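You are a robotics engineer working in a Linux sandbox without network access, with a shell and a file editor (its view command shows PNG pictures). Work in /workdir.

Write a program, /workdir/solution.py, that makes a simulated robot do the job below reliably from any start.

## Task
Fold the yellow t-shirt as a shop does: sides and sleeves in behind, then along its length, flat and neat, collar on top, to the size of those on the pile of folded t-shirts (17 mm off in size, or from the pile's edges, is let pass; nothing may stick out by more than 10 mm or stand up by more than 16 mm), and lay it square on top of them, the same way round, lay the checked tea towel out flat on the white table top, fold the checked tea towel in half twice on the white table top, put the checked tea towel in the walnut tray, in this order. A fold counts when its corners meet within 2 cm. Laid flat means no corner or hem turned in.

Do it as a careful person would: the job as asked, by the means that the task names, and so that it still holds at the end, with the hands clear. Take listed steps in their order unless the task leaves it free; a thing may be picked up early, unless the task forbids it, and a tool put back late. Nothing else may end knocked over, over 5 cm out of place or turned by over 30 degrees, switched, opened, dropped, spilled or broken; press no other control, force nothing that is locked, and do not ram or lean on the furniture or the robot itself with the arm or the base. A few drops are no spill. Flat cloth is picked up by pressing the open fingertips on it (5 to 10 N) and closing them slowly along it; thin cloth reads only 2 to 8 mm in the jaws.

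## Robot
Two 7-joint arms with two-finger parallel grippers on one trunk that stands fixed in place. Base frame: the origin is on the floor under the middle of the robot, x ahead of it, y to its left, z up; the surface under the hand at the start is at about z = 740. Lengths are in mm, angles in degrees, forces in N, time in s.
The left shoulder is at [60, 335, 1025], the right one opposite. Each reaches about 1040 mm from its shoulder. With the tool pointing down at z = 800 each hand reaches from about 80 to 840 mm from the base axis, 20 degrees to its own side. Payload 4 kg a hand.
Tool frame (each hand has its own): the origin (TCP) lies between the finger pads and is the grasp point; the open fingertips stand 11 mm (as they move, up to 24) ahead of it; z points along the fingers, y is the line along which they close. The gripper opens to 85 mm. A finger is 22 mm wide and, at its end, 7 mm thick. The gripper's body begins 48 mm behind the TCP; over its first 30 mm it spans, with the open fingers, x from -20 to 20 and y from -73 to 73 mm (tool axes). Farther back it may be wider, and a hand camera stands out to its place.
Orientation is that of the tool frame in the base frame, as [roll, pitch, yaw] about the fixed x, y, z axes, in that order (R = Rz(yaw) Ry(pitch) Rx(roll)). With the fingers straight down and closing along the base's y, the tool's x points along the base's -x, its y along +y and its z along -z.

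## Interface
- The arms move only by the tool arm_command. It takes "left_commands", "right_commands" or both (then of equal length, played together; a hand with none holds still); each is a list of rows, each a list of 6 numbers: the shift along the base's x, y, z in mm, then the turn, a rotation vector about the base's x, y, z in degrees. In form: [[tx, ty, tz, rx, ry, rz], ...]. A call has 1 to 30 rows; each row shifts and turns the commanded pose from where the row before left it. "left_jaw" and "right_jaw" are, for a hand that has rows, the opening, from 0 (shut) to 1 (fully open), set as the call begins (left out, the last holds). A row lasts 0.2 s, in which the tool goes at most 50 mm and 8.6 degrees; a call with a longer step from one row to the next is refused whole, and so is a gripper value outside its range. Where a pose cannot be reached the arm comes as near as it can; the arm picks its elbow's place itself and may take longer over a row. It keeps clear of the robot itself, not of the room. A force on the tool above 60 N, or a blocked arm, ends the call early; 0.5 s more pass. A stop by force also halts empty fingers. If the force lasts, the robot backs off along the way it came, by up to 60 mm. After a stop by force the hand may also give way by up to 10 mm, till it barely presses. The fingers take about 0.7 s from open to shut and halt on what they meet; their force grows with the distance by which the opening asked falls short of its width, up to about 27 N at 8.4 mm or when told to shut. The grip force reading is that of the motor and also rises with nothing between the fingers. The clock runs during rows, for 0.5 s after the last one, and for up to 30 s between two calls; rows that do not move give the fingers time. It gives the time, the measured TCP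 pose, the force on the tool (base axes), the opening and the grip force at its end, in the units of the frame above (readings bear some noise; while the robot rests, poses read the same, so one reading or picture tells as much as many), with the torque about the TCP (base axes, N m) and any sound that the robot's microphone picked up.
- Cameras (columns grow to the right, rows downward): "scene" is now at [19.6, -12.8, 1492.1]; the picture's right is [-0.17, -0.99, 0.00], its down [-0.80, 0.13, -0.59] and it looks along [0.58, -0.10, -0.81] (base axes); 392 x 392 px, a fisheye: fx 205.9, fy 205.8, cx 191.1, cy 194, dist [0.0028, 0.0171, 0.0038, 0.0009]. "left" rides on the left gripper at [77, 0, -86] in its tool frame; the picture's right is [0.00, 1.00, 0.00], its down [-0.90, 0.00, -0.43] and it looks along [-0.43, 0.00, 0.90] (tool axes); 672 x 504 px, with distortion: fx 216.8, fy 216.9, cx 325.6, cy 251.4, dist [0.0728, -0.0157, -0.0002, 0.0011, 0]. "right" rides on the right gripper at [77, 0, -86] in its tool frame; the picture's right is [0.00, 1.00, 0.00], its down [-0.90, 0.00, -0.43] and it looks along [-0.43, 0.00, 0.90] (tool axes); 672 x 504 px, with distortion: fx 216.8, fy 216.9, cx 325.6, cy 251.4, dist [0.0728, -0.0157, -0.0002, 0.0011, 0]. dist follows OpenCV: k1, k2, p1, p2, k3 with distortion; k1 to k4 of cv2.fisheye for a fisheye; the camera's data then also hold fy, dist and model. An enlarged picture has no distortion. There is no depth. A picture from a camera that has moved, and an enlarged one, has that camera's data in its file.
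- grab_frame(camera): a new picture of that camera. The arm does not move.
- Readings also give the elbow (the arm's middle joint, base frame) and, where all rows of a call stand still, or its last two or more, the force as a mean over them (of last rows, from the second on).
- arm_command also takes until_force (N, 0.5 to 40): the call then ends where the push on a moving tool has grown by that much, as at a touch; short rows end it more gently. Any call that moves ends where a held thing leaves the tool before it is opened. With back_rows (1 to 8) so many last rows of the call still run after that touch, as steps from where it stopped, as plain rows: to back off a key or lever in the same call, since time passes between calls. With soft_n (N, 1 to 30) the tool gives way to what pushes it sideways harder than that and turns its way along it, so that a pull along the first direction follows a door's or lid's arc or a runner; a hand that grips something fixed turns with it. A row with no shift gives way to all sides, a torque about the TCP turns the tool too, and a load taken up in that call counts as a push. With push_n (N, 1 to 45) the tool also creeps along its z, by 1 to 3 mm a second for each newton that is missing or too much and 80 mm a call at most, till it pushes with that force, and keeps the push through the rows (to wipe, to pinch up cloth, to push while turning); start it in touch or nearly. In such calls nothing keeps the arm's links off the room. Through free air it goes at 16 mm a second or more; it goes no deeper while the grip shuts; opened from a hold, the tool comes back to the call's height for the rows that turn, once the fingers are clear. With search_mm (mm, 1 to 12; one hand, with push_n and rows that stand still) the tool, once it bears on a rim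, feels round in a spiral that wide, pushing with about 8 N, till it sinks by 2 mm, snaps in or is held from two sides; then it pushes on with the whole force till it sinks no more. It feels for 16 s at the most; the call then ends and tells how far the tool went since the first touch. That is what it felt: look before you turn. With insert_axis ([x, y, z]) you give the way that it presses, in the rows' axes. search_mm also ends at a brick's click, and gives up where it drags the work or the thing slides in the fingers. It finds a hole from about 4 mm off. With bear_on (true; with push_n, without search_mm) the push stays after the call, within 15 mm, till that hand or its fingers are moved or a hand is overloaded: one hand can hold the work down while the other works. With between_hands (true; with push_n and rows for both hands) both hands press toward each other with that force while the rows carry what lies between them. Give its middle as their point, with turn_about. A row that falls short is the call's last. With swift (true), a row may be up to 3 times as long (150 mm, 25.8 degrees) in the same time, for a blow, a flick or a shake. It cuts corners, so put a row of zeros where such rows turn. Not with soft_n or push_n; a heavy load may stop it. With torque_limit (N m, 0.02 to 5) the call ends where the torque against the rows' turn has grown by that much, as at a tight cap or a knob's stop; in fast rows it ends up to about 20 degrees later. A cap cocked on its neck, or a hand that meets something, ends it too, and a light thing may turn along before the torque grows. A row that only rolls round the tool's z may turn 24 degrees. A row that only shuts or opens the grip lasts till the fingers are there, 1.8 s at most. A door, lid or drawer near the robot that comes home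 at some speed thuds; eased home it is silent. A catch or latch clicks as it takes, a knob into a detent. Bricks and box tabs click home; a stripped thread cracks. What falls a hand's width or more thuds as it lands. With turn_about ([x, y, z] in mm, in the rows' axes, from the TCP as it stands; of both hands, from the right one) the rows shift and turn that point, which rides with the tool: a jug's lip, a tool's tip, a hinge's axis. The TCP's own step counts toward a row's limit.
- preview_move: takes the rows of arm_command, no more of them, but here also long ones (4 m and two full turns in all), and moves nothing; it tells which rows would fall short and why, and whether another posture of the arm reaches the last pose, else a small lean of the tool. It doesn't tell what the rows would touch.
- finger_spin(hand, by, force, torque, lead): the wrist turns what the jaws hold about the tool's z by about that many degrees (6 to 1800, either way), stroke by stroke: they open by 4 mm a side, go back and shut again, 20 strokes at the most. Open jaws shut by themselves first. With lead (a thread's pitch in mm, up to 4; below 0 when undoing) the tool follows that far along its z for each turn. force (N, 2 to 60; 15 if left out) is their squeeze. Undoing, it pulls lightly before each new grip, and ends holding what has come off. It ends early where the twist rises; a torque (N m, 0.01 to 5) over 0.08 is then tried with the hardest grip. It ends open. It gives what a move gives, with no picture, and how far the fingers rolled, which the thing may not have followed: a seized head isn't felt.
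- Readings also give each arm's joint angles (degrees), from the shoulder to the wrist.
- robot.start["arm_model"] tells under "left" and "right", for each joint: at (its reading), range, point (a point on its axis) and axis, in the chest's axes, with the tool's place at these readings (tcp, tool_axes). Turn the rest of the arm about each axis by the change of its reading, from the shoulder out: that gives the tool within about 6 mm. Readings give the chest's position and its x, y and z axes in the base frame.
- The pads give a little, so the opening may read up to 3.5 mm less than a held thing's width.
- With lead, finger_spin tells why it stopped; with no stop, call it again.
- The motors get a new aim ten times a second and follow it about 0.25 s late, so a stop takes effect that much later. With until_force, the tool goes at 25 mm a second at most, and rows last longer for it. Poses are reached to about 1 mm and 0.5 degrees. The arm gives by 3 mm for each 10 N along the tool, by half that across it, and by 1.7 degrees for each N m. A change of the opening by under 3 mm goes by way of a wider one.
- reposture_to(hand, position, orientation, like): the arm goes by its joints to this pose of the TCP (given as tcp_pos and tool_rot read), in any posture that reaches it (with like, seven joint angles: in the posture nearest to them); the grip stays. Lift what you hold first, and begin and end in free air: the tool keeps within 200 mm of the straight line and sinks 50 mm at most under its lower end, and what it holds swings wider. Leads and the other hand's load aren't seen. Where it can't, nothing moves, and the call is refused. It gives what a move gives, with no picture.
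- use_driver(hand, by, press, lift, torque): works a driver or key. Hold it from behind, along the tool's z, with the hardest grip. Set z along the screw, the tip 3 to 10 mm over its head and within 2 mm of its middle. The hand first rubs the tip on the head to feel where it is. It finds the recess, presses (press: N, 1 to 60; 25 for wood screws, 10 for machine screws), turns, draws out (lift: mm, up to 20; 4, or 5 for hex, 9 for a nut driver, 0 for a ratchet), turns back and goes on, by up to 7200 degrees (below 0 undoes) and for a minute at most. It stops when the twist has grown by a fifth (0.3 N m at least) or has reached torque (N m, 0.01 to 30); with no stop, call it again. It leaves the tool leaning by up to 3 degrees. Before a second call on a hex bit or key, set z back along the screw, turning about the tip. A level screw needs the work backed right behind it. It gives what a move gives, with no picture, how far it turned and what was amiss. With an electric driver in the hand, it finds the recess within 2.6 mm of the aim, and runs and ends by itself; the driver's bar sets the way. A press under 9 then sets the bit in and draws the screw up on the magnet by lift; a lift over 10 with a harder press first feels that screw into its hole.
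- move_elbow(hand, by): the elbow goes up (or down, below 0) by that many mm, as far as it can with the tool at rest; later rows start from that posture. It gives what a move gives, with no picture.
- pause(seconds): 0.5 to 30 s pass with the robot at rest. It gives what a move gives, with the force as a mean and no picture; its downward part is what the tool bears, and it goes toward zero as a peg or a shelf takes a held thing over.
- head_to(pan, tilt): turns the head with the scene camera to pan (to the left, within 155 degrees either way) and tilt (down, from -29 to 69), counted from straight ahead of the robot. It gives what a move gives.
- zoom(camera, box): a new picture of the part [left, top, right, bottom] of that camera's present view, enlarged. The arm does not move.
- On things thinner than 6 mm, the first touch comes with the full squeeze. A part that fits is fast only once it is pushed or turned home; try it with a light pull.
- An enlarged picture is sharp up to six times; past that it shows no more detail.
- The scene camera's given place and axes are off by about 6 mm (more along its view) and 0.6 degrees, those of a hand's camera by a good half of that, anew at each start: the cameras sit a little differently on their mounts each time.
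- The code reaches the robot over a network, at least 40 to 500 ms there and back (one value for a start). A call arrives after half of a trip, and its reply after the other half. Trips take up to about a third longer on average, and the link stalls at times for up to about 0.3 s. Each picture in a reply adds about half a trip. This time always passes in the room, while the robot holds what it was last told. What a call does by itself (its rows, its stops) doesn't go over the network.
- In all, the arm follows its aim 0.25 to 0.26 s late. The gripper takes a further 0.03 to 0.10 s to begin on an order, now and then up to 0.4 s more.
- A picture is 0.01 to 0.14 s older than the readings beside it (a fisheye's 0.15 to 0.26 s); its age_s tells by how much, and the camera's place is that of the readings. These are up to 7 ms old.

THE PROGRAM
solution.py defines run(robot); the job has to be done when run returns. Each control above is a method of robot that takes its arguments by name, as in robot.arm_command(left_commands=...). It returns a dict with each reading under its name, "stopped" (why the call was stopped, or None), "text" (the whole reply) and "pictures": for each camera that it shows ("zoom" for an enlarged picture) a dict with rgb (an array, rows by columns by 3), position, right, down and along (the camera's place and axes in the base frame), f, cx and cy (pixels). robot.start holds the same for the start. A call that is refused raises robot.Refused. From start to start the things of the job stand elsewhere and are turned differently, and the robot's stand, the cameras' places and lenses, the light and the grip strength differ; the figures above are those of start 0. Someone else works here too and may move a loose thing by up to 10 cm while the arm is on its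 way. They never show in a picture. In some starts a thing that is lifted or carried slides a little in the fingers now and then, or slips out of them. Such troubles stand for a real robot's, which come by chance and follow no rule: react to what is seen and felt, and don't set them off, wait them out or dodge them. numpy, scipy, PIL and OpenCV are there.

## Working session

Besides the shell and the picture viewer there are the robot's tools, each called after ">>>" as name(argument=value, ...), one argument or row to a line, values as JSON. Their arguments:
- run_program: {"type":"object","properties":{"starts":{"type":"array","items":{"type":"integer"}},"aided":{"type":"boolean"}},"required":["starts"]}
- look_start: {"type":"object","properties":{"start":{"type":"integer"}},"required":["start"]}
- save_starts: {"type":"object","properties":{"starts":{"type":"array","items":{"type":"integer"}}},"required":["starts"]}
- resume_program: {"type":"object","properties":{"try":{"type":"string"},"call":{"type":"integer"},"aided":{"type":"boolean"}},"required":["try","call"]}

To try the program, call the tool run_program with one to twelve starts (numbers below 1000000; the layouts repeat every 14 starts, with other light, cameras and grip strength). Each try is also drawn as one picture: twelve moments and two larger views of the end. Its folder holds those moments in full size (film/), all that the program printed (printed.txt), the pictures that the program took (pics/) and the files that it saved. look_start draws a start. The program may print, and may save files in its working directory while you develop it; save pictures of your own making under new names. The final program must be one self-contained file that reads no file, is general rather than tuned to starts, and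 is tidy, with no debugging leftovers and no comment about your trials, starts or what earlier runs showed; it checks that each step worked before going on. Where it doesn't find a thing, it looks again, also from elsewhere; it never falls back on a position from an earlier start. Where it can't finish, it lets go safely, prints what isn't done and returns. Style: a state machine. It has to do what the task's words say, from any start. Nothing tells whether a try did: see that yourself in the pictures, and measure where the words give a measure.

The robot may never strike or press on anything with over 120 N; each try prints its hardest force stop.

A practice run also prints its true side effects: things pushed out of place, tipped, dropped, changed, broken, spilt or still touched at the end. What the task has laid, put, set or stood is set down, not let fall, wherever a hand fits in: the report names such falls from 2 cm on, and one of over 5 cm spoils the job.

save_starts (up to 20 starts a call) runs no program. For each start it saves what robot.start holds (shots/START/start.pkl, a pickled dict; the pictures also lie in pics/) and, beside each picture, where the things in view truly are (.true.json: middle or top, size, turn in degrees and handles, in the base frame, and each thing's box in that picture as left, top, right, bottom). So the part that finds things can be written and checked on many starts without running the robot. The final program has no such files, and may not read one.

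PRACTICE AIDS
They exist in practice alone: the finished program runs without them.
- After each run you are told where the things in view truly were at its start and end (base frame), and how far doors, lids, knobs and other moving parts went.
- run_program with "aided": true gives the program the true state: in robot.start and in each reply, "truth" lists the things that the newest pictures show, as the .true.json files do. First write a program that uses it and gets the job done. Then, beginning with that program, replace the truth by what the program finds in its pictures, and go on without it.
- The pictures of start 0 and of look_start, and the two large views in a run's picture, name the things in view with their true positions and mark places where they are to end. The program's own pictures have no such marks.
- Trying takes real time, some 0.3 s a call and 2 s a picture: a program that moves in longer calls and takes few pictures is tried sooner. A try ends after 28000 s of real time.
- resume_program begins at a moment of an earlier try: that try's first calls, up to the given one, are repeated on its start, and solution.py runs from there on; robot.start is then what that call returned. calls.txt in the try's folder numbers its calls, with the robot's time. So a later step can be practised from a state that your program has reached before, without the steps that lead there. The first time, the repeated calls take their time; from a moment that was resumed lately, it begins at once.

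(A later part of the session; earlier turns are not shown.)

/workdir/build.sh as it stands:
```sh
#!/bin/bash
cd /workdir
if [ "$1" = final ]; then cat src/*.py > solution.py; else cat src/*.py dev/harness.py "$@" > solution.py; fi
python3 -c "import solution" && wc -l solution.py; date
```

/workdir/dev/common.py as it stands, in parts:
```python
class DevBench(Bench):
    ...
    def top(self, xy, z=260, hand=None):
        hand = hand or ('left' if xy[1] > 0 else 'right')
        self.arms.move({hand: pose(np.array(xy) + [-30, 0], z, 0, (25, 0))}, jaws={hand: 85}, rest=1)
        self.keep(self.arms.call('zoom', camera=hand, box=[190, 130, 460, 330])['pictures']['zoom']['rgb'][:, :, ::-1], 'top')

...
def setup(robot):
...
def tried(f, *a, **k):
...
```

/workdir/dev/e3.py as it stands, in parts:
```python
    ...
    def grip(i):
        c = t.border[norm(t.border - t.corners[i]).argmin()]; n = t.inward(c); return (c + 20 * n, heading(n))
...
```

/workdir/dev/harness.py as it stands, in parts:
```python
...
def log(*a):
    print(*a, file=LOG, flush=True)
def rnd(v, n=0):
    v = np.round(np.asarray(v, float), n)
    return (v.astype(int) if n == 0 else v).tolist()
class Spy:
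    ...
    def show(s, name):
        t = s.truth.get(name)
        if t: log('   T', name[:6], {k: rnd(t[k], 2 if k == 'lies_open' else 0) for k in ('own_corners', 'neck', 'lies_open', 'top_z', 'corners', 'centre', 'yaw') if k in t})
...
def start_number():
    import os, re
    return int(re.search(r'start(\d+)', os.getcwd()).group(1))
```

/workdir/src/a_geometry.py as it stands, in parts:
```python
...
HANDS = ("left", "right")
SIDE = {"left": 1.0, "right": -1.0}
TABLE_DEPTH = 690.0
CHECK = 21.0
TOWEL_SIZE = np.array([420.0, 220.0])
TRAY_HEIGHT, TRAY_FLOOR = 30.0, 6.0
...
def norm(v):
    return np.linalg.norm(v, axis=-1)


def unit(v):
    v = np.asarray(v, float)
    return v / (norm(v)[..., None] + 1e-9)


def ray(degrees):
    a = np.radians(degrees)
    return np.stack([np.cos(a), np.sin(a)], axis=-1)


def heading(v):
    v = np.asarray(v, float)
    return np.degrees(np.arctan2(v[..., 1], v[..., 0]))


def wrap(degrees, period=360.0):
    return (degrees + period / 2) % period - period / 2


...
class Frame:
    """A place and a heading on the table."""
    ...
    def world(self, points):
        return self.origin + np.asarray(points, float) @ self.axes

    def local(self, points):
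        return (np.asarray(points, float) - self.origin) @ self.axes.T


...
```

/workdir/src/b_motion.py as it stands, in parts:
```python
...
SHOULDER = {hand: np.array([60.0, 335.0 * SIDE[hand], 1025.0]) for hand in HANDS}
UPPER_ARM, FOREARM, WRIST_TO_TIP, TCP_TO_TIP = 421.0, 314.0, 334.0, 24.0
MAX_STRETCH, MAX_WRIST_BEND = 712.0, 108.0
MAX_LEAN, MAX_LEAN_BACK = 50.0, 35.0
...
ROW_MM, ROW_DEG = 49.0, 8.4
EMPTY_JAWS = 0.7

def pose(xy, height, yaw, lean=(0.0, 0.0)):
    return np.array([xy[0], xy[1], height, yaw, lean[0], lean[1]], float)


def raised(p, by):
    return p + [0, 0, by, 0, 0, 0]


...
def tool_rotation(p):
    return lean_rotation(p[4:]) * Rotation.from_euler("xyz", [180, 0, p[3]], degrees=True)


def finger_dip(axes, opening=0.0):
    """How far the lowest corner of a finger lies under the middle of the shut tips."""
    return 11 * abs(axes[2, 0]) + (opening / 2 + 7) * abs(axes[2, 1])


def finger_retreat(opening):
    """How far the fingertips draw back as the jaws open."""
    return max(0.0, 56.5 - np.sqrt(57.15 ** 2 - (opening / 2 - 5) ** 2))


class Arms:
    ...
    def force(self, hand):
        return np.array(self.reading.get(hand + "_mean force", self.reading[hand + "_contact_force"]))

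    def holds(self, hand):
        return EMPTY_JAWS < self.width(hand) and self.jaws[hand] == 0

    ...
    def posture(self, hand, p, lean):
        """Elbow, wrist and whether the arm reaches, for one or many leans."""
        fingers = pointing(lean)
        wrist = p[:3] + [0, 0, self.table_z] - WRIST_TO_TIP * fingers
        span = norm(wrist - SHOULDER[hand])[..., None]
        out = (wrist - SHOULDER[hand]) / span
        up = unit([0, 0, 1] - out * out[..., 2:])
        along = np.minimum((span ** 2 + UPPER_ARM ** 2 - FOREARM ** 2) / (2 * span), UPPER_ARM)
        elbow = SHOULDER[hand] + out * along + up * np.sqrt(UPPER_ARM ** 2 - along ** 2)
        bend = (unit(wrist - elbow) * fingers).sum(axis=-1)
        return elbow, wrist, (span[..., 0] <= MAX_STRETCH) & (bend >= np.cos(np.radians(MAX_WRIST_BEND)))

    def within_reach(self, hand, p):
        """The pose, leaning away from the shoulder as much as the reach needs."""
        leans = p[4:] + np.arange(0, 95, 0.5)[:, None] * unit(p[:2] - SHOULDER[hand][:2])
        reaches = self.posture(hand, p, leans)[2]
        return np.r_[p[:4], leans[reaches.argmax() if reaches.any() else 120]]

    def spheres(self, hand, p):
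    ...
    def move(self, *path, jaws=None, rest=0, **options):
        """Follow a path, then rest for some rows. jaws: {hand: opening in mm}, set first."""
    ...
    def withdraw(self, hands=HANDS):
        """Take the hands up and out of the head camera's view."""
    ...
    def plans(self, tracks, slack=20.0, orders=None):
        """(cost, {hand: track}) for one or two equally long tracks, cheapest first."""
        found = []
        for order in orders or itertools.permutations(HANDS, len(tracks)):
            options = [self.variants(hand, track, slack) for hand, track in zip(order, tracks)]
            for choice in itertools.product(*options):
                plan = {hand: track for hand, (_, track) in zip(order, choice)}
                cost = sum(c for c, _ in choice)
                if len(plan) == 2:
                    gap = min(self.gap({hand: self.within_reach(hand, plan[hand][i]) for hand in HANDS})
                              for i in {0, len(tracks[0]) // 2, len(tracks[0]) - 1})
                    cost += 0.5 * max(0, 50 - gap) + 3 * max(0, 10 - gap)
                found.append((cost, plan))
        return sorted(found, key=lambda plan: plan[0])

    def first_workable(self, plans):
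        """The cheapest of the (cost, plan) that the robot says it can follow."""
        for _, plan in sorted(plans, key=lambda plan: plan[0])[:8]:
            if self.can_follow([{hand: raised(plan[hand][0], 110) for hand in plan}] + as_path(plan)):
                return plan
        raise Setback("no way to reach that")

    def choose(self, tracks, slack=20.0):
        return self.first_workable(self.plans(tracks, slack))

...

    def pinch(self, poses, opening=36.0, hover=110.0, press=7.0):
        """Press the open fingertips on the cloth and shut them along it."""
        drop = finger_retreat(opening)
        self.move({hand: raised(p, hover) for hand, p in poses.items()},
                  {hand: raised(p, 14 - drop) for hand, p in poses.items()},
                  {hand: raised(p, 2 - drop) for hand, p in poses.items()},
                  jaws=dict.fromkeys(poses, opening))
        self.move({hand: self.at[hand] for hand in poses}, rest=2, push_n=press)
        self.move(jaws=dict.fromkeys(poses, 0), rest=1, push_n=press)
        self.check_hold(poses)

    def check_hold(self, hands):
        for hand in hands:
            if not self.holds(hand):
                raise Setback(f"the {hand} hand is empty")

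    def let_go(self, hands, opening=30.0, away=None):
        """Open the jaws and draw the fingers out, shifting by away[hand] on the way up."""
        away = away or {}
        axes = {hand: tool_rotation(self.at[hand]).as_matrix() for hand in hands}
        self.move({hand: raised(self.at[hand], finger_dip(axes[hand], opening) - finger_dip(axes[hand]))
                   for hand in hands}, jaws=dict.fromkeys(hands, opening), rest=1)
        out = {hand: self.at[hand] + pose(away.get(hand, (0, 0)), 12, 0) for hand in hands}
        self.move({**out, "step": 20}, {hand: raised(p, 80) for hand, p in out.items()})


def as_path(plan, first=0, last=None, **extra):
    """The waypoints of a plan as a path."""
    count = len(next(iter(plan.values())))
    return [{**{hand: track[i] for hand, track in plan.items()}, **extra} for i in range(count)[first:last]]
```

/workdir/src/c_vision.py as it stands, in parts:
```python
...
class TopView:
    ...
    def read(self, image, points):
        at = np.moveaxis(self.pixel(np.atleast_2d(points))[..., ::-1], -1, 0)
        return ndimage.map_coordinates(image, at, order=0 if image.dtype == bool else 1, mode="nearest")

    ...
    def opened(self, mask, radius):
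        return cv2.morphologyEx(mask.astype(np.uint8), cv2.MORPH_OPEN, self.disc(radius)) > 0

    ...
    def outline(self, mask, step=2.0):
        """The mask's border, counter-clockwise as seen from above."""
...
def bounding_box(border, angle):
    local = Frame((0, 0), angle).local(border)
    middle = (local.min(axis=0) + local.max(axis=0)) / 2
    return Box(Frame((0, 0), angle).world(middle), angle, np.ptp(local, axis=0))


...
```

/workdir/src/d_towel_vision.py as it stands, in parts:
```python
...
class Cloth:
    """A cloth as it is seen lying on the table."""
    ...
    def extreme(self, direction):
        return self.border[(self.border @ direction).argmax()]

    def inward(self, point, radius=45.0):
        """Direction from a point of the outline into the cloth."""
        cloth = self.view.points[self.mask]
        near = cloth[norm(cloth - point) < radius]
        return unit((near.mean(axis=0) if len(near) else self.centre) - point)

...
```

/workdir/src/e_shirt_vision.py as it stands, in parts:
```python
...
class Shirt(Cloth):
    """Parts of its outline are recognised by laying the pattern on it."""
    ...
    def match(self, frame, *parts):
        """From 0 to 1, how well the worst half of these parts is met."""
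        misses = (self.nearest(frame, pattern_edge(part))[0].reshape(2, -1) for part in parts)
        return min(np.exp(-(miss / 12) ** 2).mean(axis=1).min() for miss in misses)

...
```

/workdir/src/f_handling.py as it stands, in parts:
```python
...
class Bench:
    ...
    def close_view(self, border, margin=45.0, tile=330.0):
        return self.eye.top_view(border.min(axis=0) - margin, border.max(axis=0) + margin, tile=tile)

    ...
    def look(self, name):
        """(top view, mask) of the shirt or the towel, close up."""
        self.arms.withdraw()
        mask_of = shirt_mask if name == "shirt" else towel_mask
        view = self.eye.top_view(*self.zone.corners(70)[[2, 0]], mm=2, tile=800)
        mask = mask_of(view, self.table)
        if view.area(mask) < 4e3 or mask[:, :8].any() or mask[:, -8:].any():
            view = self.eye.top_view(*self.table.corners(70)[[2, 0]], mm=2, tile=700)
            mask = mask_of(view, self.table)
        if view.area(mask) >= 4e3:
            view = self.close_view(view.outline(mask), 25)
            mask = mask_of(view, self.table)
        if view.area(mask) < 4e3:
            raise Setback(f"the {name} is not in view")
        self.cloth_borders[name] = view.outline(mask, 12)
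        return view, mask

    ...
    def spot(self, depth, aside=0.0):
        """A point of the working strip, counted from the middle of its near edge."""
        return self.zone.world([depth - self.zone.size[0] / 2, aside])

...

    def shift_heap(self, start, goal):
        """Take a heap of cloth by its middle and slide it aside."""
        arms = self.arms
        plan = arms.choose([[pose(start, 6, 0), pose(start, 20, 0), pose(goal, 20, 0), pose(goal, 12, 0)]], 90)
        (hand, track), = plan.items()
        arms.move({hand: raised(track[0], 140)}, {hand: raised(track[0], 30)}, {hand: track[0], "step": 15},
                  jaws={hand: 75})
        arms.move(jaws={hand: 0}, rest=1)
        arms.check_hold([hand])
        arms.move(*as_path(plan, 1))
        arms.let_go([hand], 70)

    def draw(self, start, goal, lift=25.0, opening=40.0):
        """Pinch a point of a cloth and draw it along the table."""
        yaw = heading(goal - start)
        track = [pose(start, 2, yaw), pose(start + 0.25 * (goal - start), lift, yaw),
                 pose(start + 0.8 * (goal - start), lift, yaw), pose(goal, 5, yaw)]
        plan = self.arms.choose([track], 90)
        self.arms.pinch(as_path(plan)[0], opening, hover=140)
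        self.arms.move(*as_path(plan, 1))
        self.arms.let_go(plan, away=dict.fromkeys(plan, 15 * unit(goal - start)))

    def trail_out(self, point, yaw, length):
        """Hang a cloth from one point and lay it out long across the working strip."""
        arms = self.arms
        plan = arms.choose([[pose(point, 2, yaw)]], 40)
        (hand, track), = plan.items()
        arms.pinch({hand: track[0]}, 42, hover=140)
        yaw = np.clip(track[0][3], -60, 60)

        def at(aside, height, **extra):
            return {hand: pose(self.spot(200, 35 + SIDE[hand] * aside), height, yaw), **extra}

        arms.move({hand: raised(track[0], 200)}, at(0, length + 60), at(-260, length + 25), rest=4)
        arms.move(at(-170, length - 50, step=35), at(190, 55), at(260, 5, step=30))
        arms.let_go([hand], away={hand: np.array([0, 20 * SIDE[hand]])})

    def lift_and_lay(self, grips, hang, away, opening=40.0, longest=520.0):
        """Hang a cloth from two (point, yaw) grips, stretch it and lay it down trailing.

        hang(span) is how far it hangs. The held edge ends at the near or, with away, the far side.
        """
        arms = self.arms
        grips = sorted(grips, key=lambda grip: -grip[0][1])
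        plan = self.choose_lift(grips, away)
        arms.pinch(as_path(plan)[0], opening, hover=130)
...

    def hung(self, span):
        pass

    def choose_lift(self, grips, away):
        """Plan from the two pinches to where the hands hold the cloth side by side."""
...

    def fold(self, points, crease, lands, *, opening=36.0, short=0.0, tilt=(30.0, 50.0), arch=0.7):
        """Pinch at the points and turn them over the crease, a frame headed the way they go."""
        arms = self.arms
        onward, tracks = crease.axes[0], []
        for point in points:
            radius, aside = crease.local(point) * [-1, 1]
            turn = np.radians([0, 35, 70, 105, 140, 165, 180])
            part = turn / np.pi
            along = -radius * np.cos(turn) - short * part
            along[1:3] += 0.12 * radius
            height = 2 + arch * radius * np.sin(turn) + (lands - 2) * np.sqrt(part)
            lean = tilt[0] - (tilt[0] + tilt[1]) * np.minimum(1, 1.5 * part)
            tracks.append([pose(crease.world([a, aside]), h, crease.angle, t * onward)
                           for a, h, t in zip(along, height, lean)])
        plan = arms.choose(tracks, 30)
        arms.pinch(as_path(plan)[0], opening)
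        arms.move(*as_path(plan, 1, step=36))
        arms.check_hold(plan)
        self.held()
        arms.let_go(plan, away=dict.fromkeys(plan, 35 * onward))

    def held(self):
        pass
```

View /workdir/viz/m.jpg

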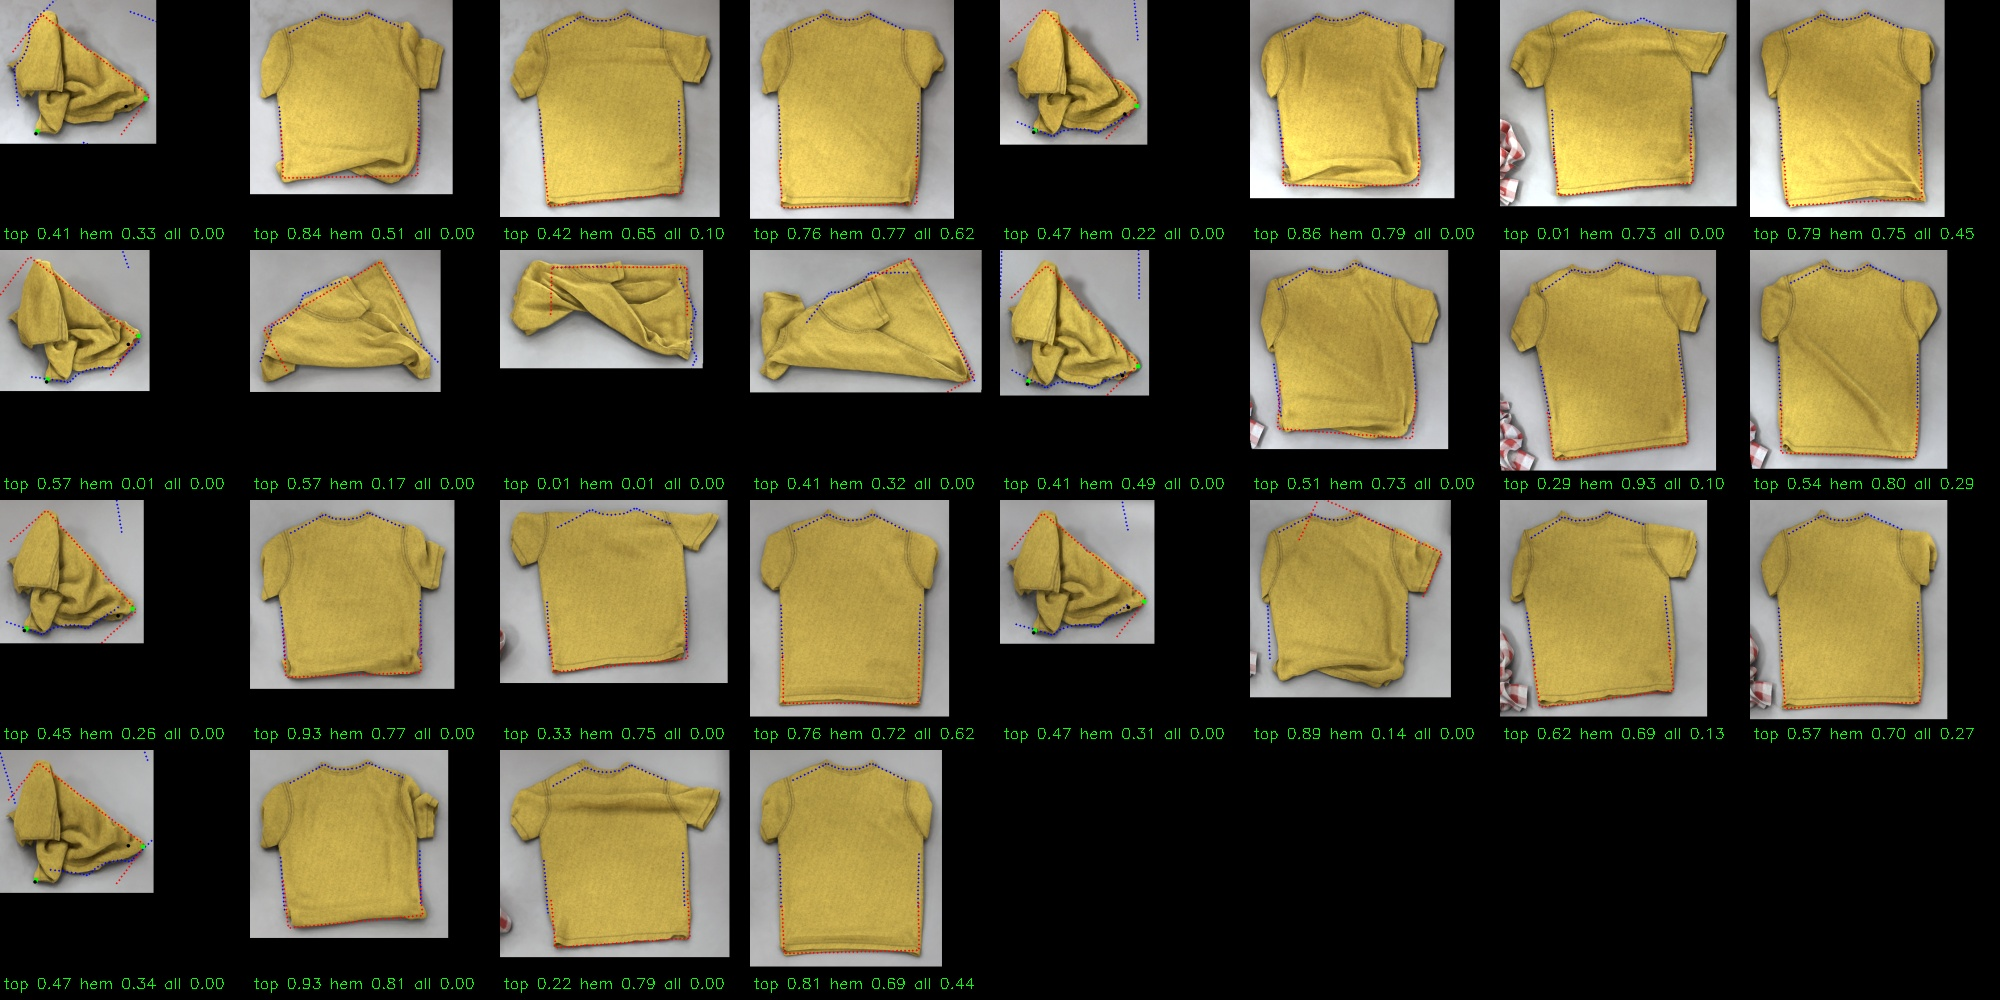

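```bash
cd /workdir && python3 - <<'EOF'
import re
p='src/a_geometry.py'; s=open(p).read()
s=s.replace("CHECK = 21.0","CHECK = 21.0").replace("np.array([420.0, 220.0])","np.array([436.0, 294.0])"); open(p,'w').write(s)
p='src/b_motion.py'; s=open(p).read()
s=s.replace("MAX_STRETCH, MAX_WRIST_BEND = 712.0, 108.0","MIN_STRETCH, MAX_STRETCH, MAX_WRIST_BEND = 300.0, 712.0, 108.0")
s=s.replace("EMPTY_JAWS = 0.7","EMPTY_JAWS = 0.9\nARM_GAP = 14.0")
s=s.replace("""        return elbow, wrist, (span[..., 0] <= MAX_STRETCH) & (bend >= np.cos(np.radians(MAX_WRIST_BEND)))
""","""        fits = (span[..., 0] <= MAX_STRETCH) & (norm((wrist - SHOULDER[hand])[..., :2]) >= MIN_STRETCH)
        return elbow, wrist, fits & (bend >= np.cos(np.radians(MAX_WRIST_BEND)))
""")
s=s.replace('''"""The pose, leaning away from the shoulder as much as the reach needs."""
        leans = p[4:] + np.arange(0, 95, 0.5)[:, None] * unit(p[:2] - SHOULDER[hand][:2])
        reaches = self.posture(hand, p, leans)[2]
        return np.r_[p[:4], leans[reaches.argmax() if reaches.any() else 120]]
''','''"""The pose, leaning to or from the shoulder as much as the reach needs."""
        extra = np.arange(-70, 95, 0.5)
        leans = p[4:] + extra[:, None] * unit(p[:2] - SHOULDER[hand][:2])
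        reaches = self.posture(hand, p, leans)[2]
        return np.r_[p[:4], leans[np.where(reaches, abs(extra), 200 + abs(extra - 60)).argmin()]]
''')
s=s.replace("""                              for i in {0, len(tracks[0]) // 2, len(tracks[0]) - 1})
                    cost += 0.5 * max(0, 50 - gap) + 3 * max(0, 10 - gap)
""","""                              for i in range(len(tracks[0])))
                    if gap < ARM_GAP:
                        continue
                    cost += 0.5 * max(0, 50 - gap)
""")
a=s.index("    def pinch("); b=s.index("    def check_hold")
s=s[:a]+'''    def hover(self, poses, opening, height=110.0):
        self.move({hand: raised(p, height) for hand, p in poses.items()}, jaws=dict.fromkeys(poses, opening))

    def pinch(self, poses, opening=36.0, press=7.0):
        """Press the open fingertips on the cloth and shut them along it; an empty hand tries wider."""
        for wider in (0, 8, 16):
            drop = finger_retreat(opening + wider)
            self.move({hand: raised(p, 14 - drop) for hand, p in poses.items()},
                      {hand: raised(p, 2 - drop) for hand, p in poses.items()})
            for _ in range(4):
                self.move({hand: self.at[hand] for hand in poses}, rest=2, push_n=press)
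                if min(self.force(hand)[2] for hand in poses) > 0.4 * press:
                    break
            self.move(jaws=dict.fromkeys(poses, 0), rest=1, push_n=press)
            self.move({hand: raised(self.at[hand], 2) for hand in poses}, jaws=dict.fromkeys(poses, 0), rest=1)
            poses = {hand: p for hand, p in poses.items() if not self.holds(hand)}
            if not poses:
                return
            self.move({hand: raised(p, 16) for hand, p in poses.items()},
                      jaws=dict.fromkeys(poses, opening + wider + 8), rest=1)
        self.check_hold(poses)

'''+s[b:]
a=s.index("    def let_go("); b=s.index("def as_path")
s=s[:a]+'''    def let_go(self, hands, opening=30.0, away=None, rise=12.0):
        """Open the jaws and draw the fingers out, shifting by away[hand] on the way up."""
        away = away or {}
        axes = {hand: tool_rotation(self.at[hand]).as_matrix() for hand in hands}
        self.move({hand: raised(self.at[hand], finger_dip(axes[hand], opening) - finger_dip(axes[hand]))
                   for hand in hands}, jaws=dict.fromkeys(hands, opening), rest=1)
        out = {hand: self.at[hand] + pose(away.get(hand, (0, 0)), rise, 0) for hand in hands}
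        self.move({**out, "step": 20}, {hand: raised(p, 80) for hand, p in out.items()})


'''+s[b:]
open(p,'w').write(s)

p='src/f_handling.py'; s=open(p).read()
s=s.replace("view = self.close_view(view.outline(mask), 25)","view = self.close_view(view.outline(mask), 35)")
s=s.replace("self.arms.pinch(as_path(plan)[0], opening, hover=140)","self.take(plan, opening)")
s=s.replace("arms.pinch({hand: track[0]}, 42, hover=140)","self.take(plan, 42)")
s=s.replace('''    def shift_heap(''','''    def take(self, plan, opening):
        """Pinch the cloth at the first poses of a plan."""
        poses = as_path(plan)[0]
        self.arms.hover(poses, opening, 130)
        self.arms.pinch(poses, opening)

    def shift_heap(''')
a=s.index("    def lift_and_lay("); b=s.index("    def hung(")
s=s[:a]+'''    def lift_and_lay(self, grips, hang, away, opening=40.0, near=70.0, splay=(0.0, 0.0)):
        """Hang a cloth from two (point, yaw) grips, stretch it and lay it down trailing.

        hang(span) is how far it hangs. The held edge ends at the near or, with away, the far side.
        """
        arms = self.arms
        grips = sorted(grips, key=lambda grip: -grip[0][1])
        plan = self.choose_lift(grips, away)
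        self.take(plan, opening)
        yaws = {hand: plan[hand][1][3] for hand in HANDS}
        span = norm(plan["left"][1][:2] - plan["right"][1][:2])

        def pair(depth, height, width, **extra):
            return {**{hand: pose(self.spot(depth, SIDE[hand] * width / 2), height, yaws[hand])
                       for hand in HANDS}, **extra}

        depth, high = (200 if away else 400), hang(span) + 50
        arms.move({hand: raised(arms.at[hand], 150) for hand in HANDS}, pair(depth, high, span))
        arms.check_hold(HANDS)
        arms.move(pair(depth, high, min(540, span + 300), step=6), until_force=2.8)
        span = norm(arms.at["left"][:2] - arms.at["right"][:2]) - 6
        self.hung(span)
        length = hang(span)
        sense = 1 if away else -1
        end = near + length if away else near
        arms.move(pair(end - sense * (length + 90), length + 30, span), rest=3)
        path = [pair(end - sense * (length - 20), length - 45, span, step=36)]
        if max(splay) > 0:
            path += [pair(end - sense * 15, 80, span),
                     pair(end - sense * (15 + splay[0]), 25, span - 2 * splay[1], step=30),
                     pair(end - sense * (15 + splay[0]), 10, span - 2 * splay[1])]
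        else:
            path += [pair(end - sense * 70, 45, span)]
        arms.move(*path, pair(end, 4, span, step=25))
        arms.check_hold(HANDS)
        arms.let_go(HANDS, away={hand: np.array([10 * sense, 8 * SIDE[hand]]) for hand in HANDS})

'''+s[b:]
a=s.index("    def fold("); b=s.index("    def held(")
s=s[:a]+'''    def fold(self, points, crease, lands, *, opening=36.0, short=0.0, tilt=(0.0, 30.0), arch=0.7, twist=90.0,
             slack=20.0):
        """Pinch at the points and turn them over the crease, a frame headed the way they go."""
        arms = self.arms
        onward, tracks = crease.axes[0], []
        middle = np.mean(points, axis=0)
        for point in points:
            radius, aside = crease.local(point) * [-1, 1]
            turn = np.radians([0, 35, 70, 105, 140, 165, 180])
            part = turn / np.pi
            along = -radius * np.cos(turn) - short * part
            along[1:3] += 0.12 * radius
            height = 2 + arch * (radius - short / 2) * np.sin(turn) + (lands - 2) * np.sqrt(part)
            lean = tilt[0] - (tilt[0] + tilt[1]) * np.minimum(1, 1.5 * part)
            apart = 15 * unit(middle - point) * (norm(middle - point) < 100)
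            tracks.append([pose(crease.world([a, aside]), h, crease.angle + twist, t * onward + apart)
                           for a, h, t in zip(along, height, lean)])
        plan = arms.choose(tracks, slack)
        self.take(plan, opening)
        arms.move(*as_path(plan, 1, step=36))
        arms.check_hold(plan)
        self.held()
        arms.let_go(plan, away=dict.fromkeys(plan, 45 * onward), rise=12)

    def fold_under(self, points, crease, courses, *, opening=36.0, tilt=0.0, slack=10.0):
        """Pinch on the crease, a frame headed toward the flap; hang the flap and trail it under."""
        arms = self.arms
        onward, tracks = crease.axes[0], []
        middle = np.mean(points, axis=0)
        for point, course in zip(points, courses):
            apart = 15 * unit(middle - point) * (norm(middle - point) < 100)
            half = norm(middle - point)
            skew = norm(np.array(course) - np.mean(courses, axis=0))
            closer = 1 + half - np.sqrt(half ** 2 - skew ** 2)
            leans = np.linspace(0, -tilt, len(course))
            tracks.append([pose(point, 2, crease.angle + 90, apart)] +
                          [pose(point + along * onward + c * unit(middle - point), height, crease.angle + 90,
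                                apart + lean * onward) for (along, height), c, lean in zip(course, closer, leans)])
        plan = arms.choose(tracks, slack)
        self.take(plan, opening)
        arms.move(*as_path(plan, 1, 3, step=40), rest=1)
        arms.check_hold(plan)
        self.held()
        arms.move(*as_path(plan, 3, step=30))
        arms.check_hold(plan)
        arms.let_go(plan, away=dict.fromkeys(plan, (8 + 0.4 * tilt) * onward), rise=22)

'''+s[b:]
open(p,'w').write(s)
EOF
cat > dev/e4.py <<'EOF'
def heap_grips(sh):
    O = Cloth(sh.view, sh.view.opened(sh.mask, 9)); out = []
    for a in (140, -112):
        p = O.extreme(ray(a)); n = O.inward(p); out.append((p + 18 * n, heading(n)))
    return out
def strip_frame(sh, F):
    loc = F.local(sh.border); lo, hi = loc[:, 0].min(), loc[:, 0].max(); mid = loc[:, 1].mean()
    keep = (loc[:, 0] > lo + 35) & (loc[:, 0] < hi - 45)
    k = [np.polyfit(*loc[keep & (s * (loc[:, 1] - mid) > 0)].T, 1) for s in (1, -1)]
    b = bounding_box(sh.border, F.angle + np.degrees(np.arctan((k[0][0] + k[1][0]) / 2)))
    log('STRIP widths', rnd([np.polyval(k[0] - k[1], x) for x in (lo, hi)]), 'box', rnd(b.size), rnd(b.origin), rnd(b.angle))
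    return b
def bite(A, hand, p, lean, w0=60):
    # p: where the tips end; lean: vector, fingers point into the cloth
    th = np.radians(norm(lean)); d = unit(lean)
    def at(w): return pose(p[:2] - d * w / 2 * np.cos(th), p[2] + w / 2 * np.sin(th) - finger_retreat(w) * np.cos(th), p[3], p[4:] + lean)
    A.hover({hand: at(w0)}, w0, 120); A.move({hand: raised(at(w0), 12)}, {hand: at(w0)})
    for w in (48, 38, 29, 21, 14): A.move({hand: at(w)}, jaws={hand: w})
    A.move({hand: at(6)}, jaws={hand: 0}, rest=2); A.check_hold([hand])
def transfer(B, P, mode, grip, flip):
    A = B.arms; h = 'right'; pile = B.pile; H = B.pile_height
    # P: box of the packet headed toward its collar
    ins = {'bite': 20, 'x': 18, 'y': 13}[grip]; tw = 0 if grip == 'y' else 90
    p0 = P.world([-P.size[0] / 2 + ins, 0]); turn = wrap(pile.angle + (180 if flip else 0) - P.angle); y0 = P.angle + tw
    lean = 30 if grip == 'bite' else 0
    def on(a, z, l=30): return pose(pile.world([a, 0]), H + z, y0 + turn, l * pile.axes[0])
    e = -114 + (14 if grip != 'y' else 11)
    if mode == 'hang':
        tr = [pose(p0, 2, y0), pose(P.world([40, 0]), 200, y0), pose(P.world([80, 0]), 310, y0), on(e + 225, 268, 0), on(e + 218, 225, 0), on(e + 160, 170, 10), on(e + 45, 50), on(e, 8)]
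    else:
        tr = [pose(p0, 2, y0), pose(p0, 70, y0, 30 * P.axes[0])]
        goal = pile.world([290, 0])
        for f in (0.33, 0.66, 1):
            G = Frame(P.origin + f * (goal - P.origin), P.angle + f * turn); tr.append(pose(G.world([-95, 0]), 90, y0 + f * turn, 30 * G.axes[0]))
        tr += [on(60, 75), on(e + 60, 60), on(e, 8)]
    plan = A.first_workable(A.plans([tr], 0.1, [('right',)]))
    if grip == 'bite': bite(A, h, raised(plan[h][0], -2), lean * P.axes[0])
    else: B.take(plan, 50 if grip == 'x' else 40)
    k = 4 if mode == 'hang' else 6
    A.move(*as_path(plan, 1, k, step=30), rest=3); B.held()
    A.move(*as_path(plan, k, step=25)); A.check_hold(plan); B.held()
    A.let_go(plan, 36, away={h: -25 * pile.axes[0]}, rise=18)
def exp(robot):
    s = start_number(); A, B = setup(robot); y0 = B.zone.origin[1]
    # way, lifts equal / twist, tilt, transfer, grip
    V = {0: ('F', 1, 0, 'hang', 'x'), 2: ('F', 0, 30, 'tow', 'bite'), 4: ('F', 1, 30, 'tow', 'x'), 7: ('F', 0, 0, 'hang', 'bite'), 10: ('F', 0, 30, 'tow', 'y'), 11: ('F', 1, 30, 'hang', 'y'),
         1: ('H', 90, 0, 'hang', 'x'), 5: ('H', 90, 30, 'hang', 'bite'), 13: ('H', 0, 45, 'hang', 'x'), 3: ('S', 90, 0, 'tow', 'bite'), 6: ('S', 90, 30, 'tow', 'x'), 12: ('S', 0, 45, 'tow', 'y')}[s]
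    log('VARIANT', V); way = V[0]
    tb = B.cloth_borders['towel']; c = (tb.min(0) + tb.max(0)) / 2 - [12, 0]
    if tb[:, 1].min() < y0 + 215: tried(B.shift_heap, c, np.array([490, c[1] + y0 + 270 - tb[:, 1].min()]))
    look = lambda: Shirt(*B.look('shirt'))
    sh = look(); g = heap_grips(sh)
    if g[1][0][1] > y0 - 20:
        tried(B.draw, g[1][0], np.array([700, y0 - 100])); sh = look()
    tried(B.lift_and_lay, heap_grips(sh), lambda span: 390, False, 44)
    sh = look(); F = sh.fit('collar', 'shoulder', 'chest')
    def snap(p, ins, n): return sh.border[norm(sh.border - p).argmin()] + ins * n
    if way == 'F':
        g = [(snap(F.world([405, 112 * k]), 16, -F.axes[0]), F.angle) for k in (1, -1)]
        tried(B.lift_and_lay, g, lambda span: 390, False, 34, near=85)
    else:
        g = []
        for k in (1, -1):
            p = sh.extreme(ray(F.angle + 62 * k)); g.append((p + 20 * sh.inward(p), F.angle))
        tried(B.lift_and_lay, g, lambda span: 350, True, 36, near=45, splay=(35, 50))
    sh = look(); F = sh.fit(*PATTERN); log('FIT', rnd(F.origin), rnd(F.angle), [round(sh.match(F, p), 2) for p in PATTERN], sh.print_shows)
    if way == 'F':
        for n, k in enumerate((1, -1) if s % 4 else (-1, 1)):
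            loc = F.local(sh.border)
            if n == 0: us = [96 * k] * 2
            else:
                e = np.polyfit(*loc[(loc[:, 0] > 25) & (loc[:, 0] < 385) & (k * loc[:, 1] < 0)].T, 1); us = np.polyval(e, [15, 400]) + 191 * k
            ends = [loc[abs(loc[:, 1] - u) < 6][:, 0] for u in us]
            pts = [F.world([ends[0].min() + 16, us[0]]), F.world([ends[1].max() - 17, us[1]])]
            high = [(-60, 110), (-170, 178), (-150, 135), (-85, 52), (-30, 38), (3, 7)]
            low = high if V[1] else [(-35, 70), (-105, 112), (-100, 90), (-75, 52), (-30, 38), (3, 7)]
            tried(B.fold_under, pts, Frame(pts[0], heading(pts[1] - pts[0]) + 90 * k), [low, high], tilt=V[2]); sh = look()
        P = strip_frame(sh, F); B.top(sh.centre); A.withdraw()
        pts = [P.world([P.size[0] / 2 - 236, 66 * k]) for k in (1, -1)]
        tried(B.fold_under, pts, Frame(pts[0], P.angle + 180), [[(-70, 130), (-185, 215), (-170, 175), (-40, 50), (10, 10)]] * 2, opening=44, tilt=V[2])
    else:
        tw = V[1]; tilt = (0 if tw else 30, V[2]); w = 30 if tw else 36
        for n, k in enumerate((1, -1)):
            loc = F.local(sh.border); u = 91 * k
            if n: u = np.median(loc[(loc[:, 0] > 25) & (loc[:, 0] < 385) & (k * loc[:, 1] < 0)][:, 1]) + 187 * k
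            hem = F.world(F.local(sh.extreme(F.axes.T @ [-1, k])) + ([18, -13 * k] if tw else [24, -5 * k]))
            tip = sh.extreme(F.axes.T @ [0.3, k]); tip = tip + (20 if tw else 14) * sh.inward(tip)
            tried(B.fold, [hem, tip], Frame(F.world([0, u]), F.angle - 90 * k), 9 + 3 * n, opening=w, short=(w + 4 if tw else 8), tilt=tilt, twist=tw); sh = look()
        P = strip_frame(sh, F); B.top(sh.centre); A.withdraw(); L = P.size[0] / 2
        if way == 'S': tried(B.fold, [P.world([L - (38 if tw else 28), 70 * k]) for k in (1, -1)], Frame(P.world([L - 229, 0]), P.angle + 180), 14, opening=40, short=(40 if tw else 10), tilt=tilt, twist=tw, slack=44)
        else: tried(B.fold, [P.world([-L + (17 if tw else 8), 70 * k]) for k in (1, -1)], Frame(P.world([L - 229, 0]), P.angle), 16, opening=36, short=(44 if tw else 15), tilt=tilt, twist=tw, slack=44)
    sh = look(); P = strip_frame(sh, Frame(P.origin, P.angle + (180 if way == 'S' else 0))); B.top(sh.centre, 180); A.withdraw()
    try: transfer(B, P, V[3], V[4], way == 'H')
    except Setback as e: log('SETBACK', e); A.let_go(['right'])
    sh = look(); B.top(sh.centre, 220); A.withdraw(); robot.show('folded blue t-shirt')
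EOF
./build.sh dev/common.py dev/e4.py; cat dev/fake.py dev/fake2.py
```

```text
1313 solution.py
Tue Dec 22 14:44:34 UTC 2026
import pickle, json, numpy as np, sys, os
from scipy.spatial.transform import Rotation as R
class Fake:
    class Refused(Exception): pass
    def __init__(s, n):
        s.start = pickle.load(open(f'/workdir/shots/{n%14}/start.pkl','rb')); s.r = dict(s.start); s.t = 0
        s.start['truth'] = sum([json.load(open(f'/workdir/shots/{n%14}/pics/000_{c}.true.json'))['things'] for c in ('scene','left','right')], [])
    def _o(s): return dict(s.r, pictures={}, time_s=s.t)
    def arm_command(s, **k):
        for h in ('left','right'):
            rows = k.get(h+'_commands', []); assert len(rows) <= 30
            for r in rows:
                m = 3 if k.get('swift') else 1
                assert np.linalg.norm(r[:3]) <= 50*m and np.linalg.norm(r[3:]) <= 8.6*m, r
                s.r[h+'_tcp_pos'] = list(np.add(s.r[h+'_tcp_pos'], r[:3]))
                s.r[h+'_tool_rot'] = list((R.from_rotvec(r[3:],degrees=True)*R.from_euler('xyz',s.r[h+'_tool_rot'],degrees=True)).as_euler('xyz',degrees=True))
            if h+'_jaw' in k: s.r[h+'_gripper_width'] = max(3, 85*k[h+'_jaw']); s.r[h+'_finger_force'] = 27*(k[h+'_jaw']==0)
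        s.t += 0.7 + 0.2*max(len(k.get(h+'_commands', [])) for h in ('left','right'))
        return s._o()
    def reposture_to(s, hand, position, orientation, like):
        s.r[hand+'_tcp_pos'] = position; s.r[hand+'_tool_rot'] = orientation; s.r[hand+'_joint angles'] = like; return s._o()
    def head_to(s, **k): return s._o()
    def pause(s, **k): return s._o()
    def preview_move(s, **k): return dict(text='ok', stopped=None, pictures={})
    def grab_frame(s, camera): return dict(text='ok', stopped=None, pictures={camera: s.start['pictures'][camera]})
    def zoom(s, camera, box): return dict(text='ok', stopped=None, pictures={'zoom': s.start['pictures'][camera]})
if __name__ == '__main__':
    for n in map(int, sys.argv[1:]):
        d = f'/tmp/fake_start{n}'; os.system(f'rm -rf {d}; mkdir {d}'); os.chdir(d)
        g = {'__name__': 'sol'}; exec(compile(open('/workdir/solution.py').read(), '/workdir/solution.py', 'exec'), g); f = Fake(n); g['run'](f); print(n, 'sim', f.t)
# fake robot whose zooms are re-renderings of a saved run's survey (static scene): catches coding errors
import sys, os, glob, json, cv2, numpy as np
sys.path.insert(0, '/workdir/dev'); from fake import Fake
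def lp(f):
    d = {k: (np.array(v) if isinstance(v, list) else v) for k, v in json.load(open(f[:-4] + '.json')).items()}; d['rgb'] = cv2.imread(f)[:, :, ::-1].copy(); return d
class F2(Fake):
    def __init__(s, n, wide, pics):
        super().__init__(n); s.wide = lp(wide); P = [lp(f) for f in pics]
        big = np.zeros((1400, 1400, 3), np.uint8); f = 600
        for p in P:
            k = f / p['f']; M = np.array([[k, 0, 700 - k * p['cx']], [0, k, 700 - k * p['cy']]])
            cv2.warpAffine(p['rgb'], M, (1400, 1400), big, borderMode=cv2.BORDER_TRANSPARENT)
        s.big = dict(P[0], rgb=big, f=f, cx=700, cy=700)
    def grab_frame(s, camera): return dict(text='ok', stopped=None, pictures={camera: s.wide})
    def zoom(s, camera, box): return dict(text='ok', stopped=None, pictures={'zoom': s.big})
n = int(sys.argv[1]); src = '/workdir/runs/' + sys.argv[2]; idx = list(map(int, sys.argv[3:]))
d = f'/tmp/fake_start{n}'; os.system(f'rm -rf {d}; mkdir {d}'); os.chdir(d)
code = open('/workdir/solution.py').read().replace('t0 < 1300', 't0 < 25')
g = {'__name__': 'sol'}; exec(compile(code, '/workdir/solution.py', 'exec'), g)
g['Bench'].calibrate = lambda s: None
f = F2(n, src + '/c%03d_scene.png' % idx[0], [src + '/c%03d_scene.png' % i for i in idx[1:]]); g['run'](f); print(n, 'sim', f.t)
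os.system("grep -v '^[0-9]* [a-z_]* real\\|^   ' log.txt | cut -c1-220 | tail -%s" % os.environ.get('N', 12))
```

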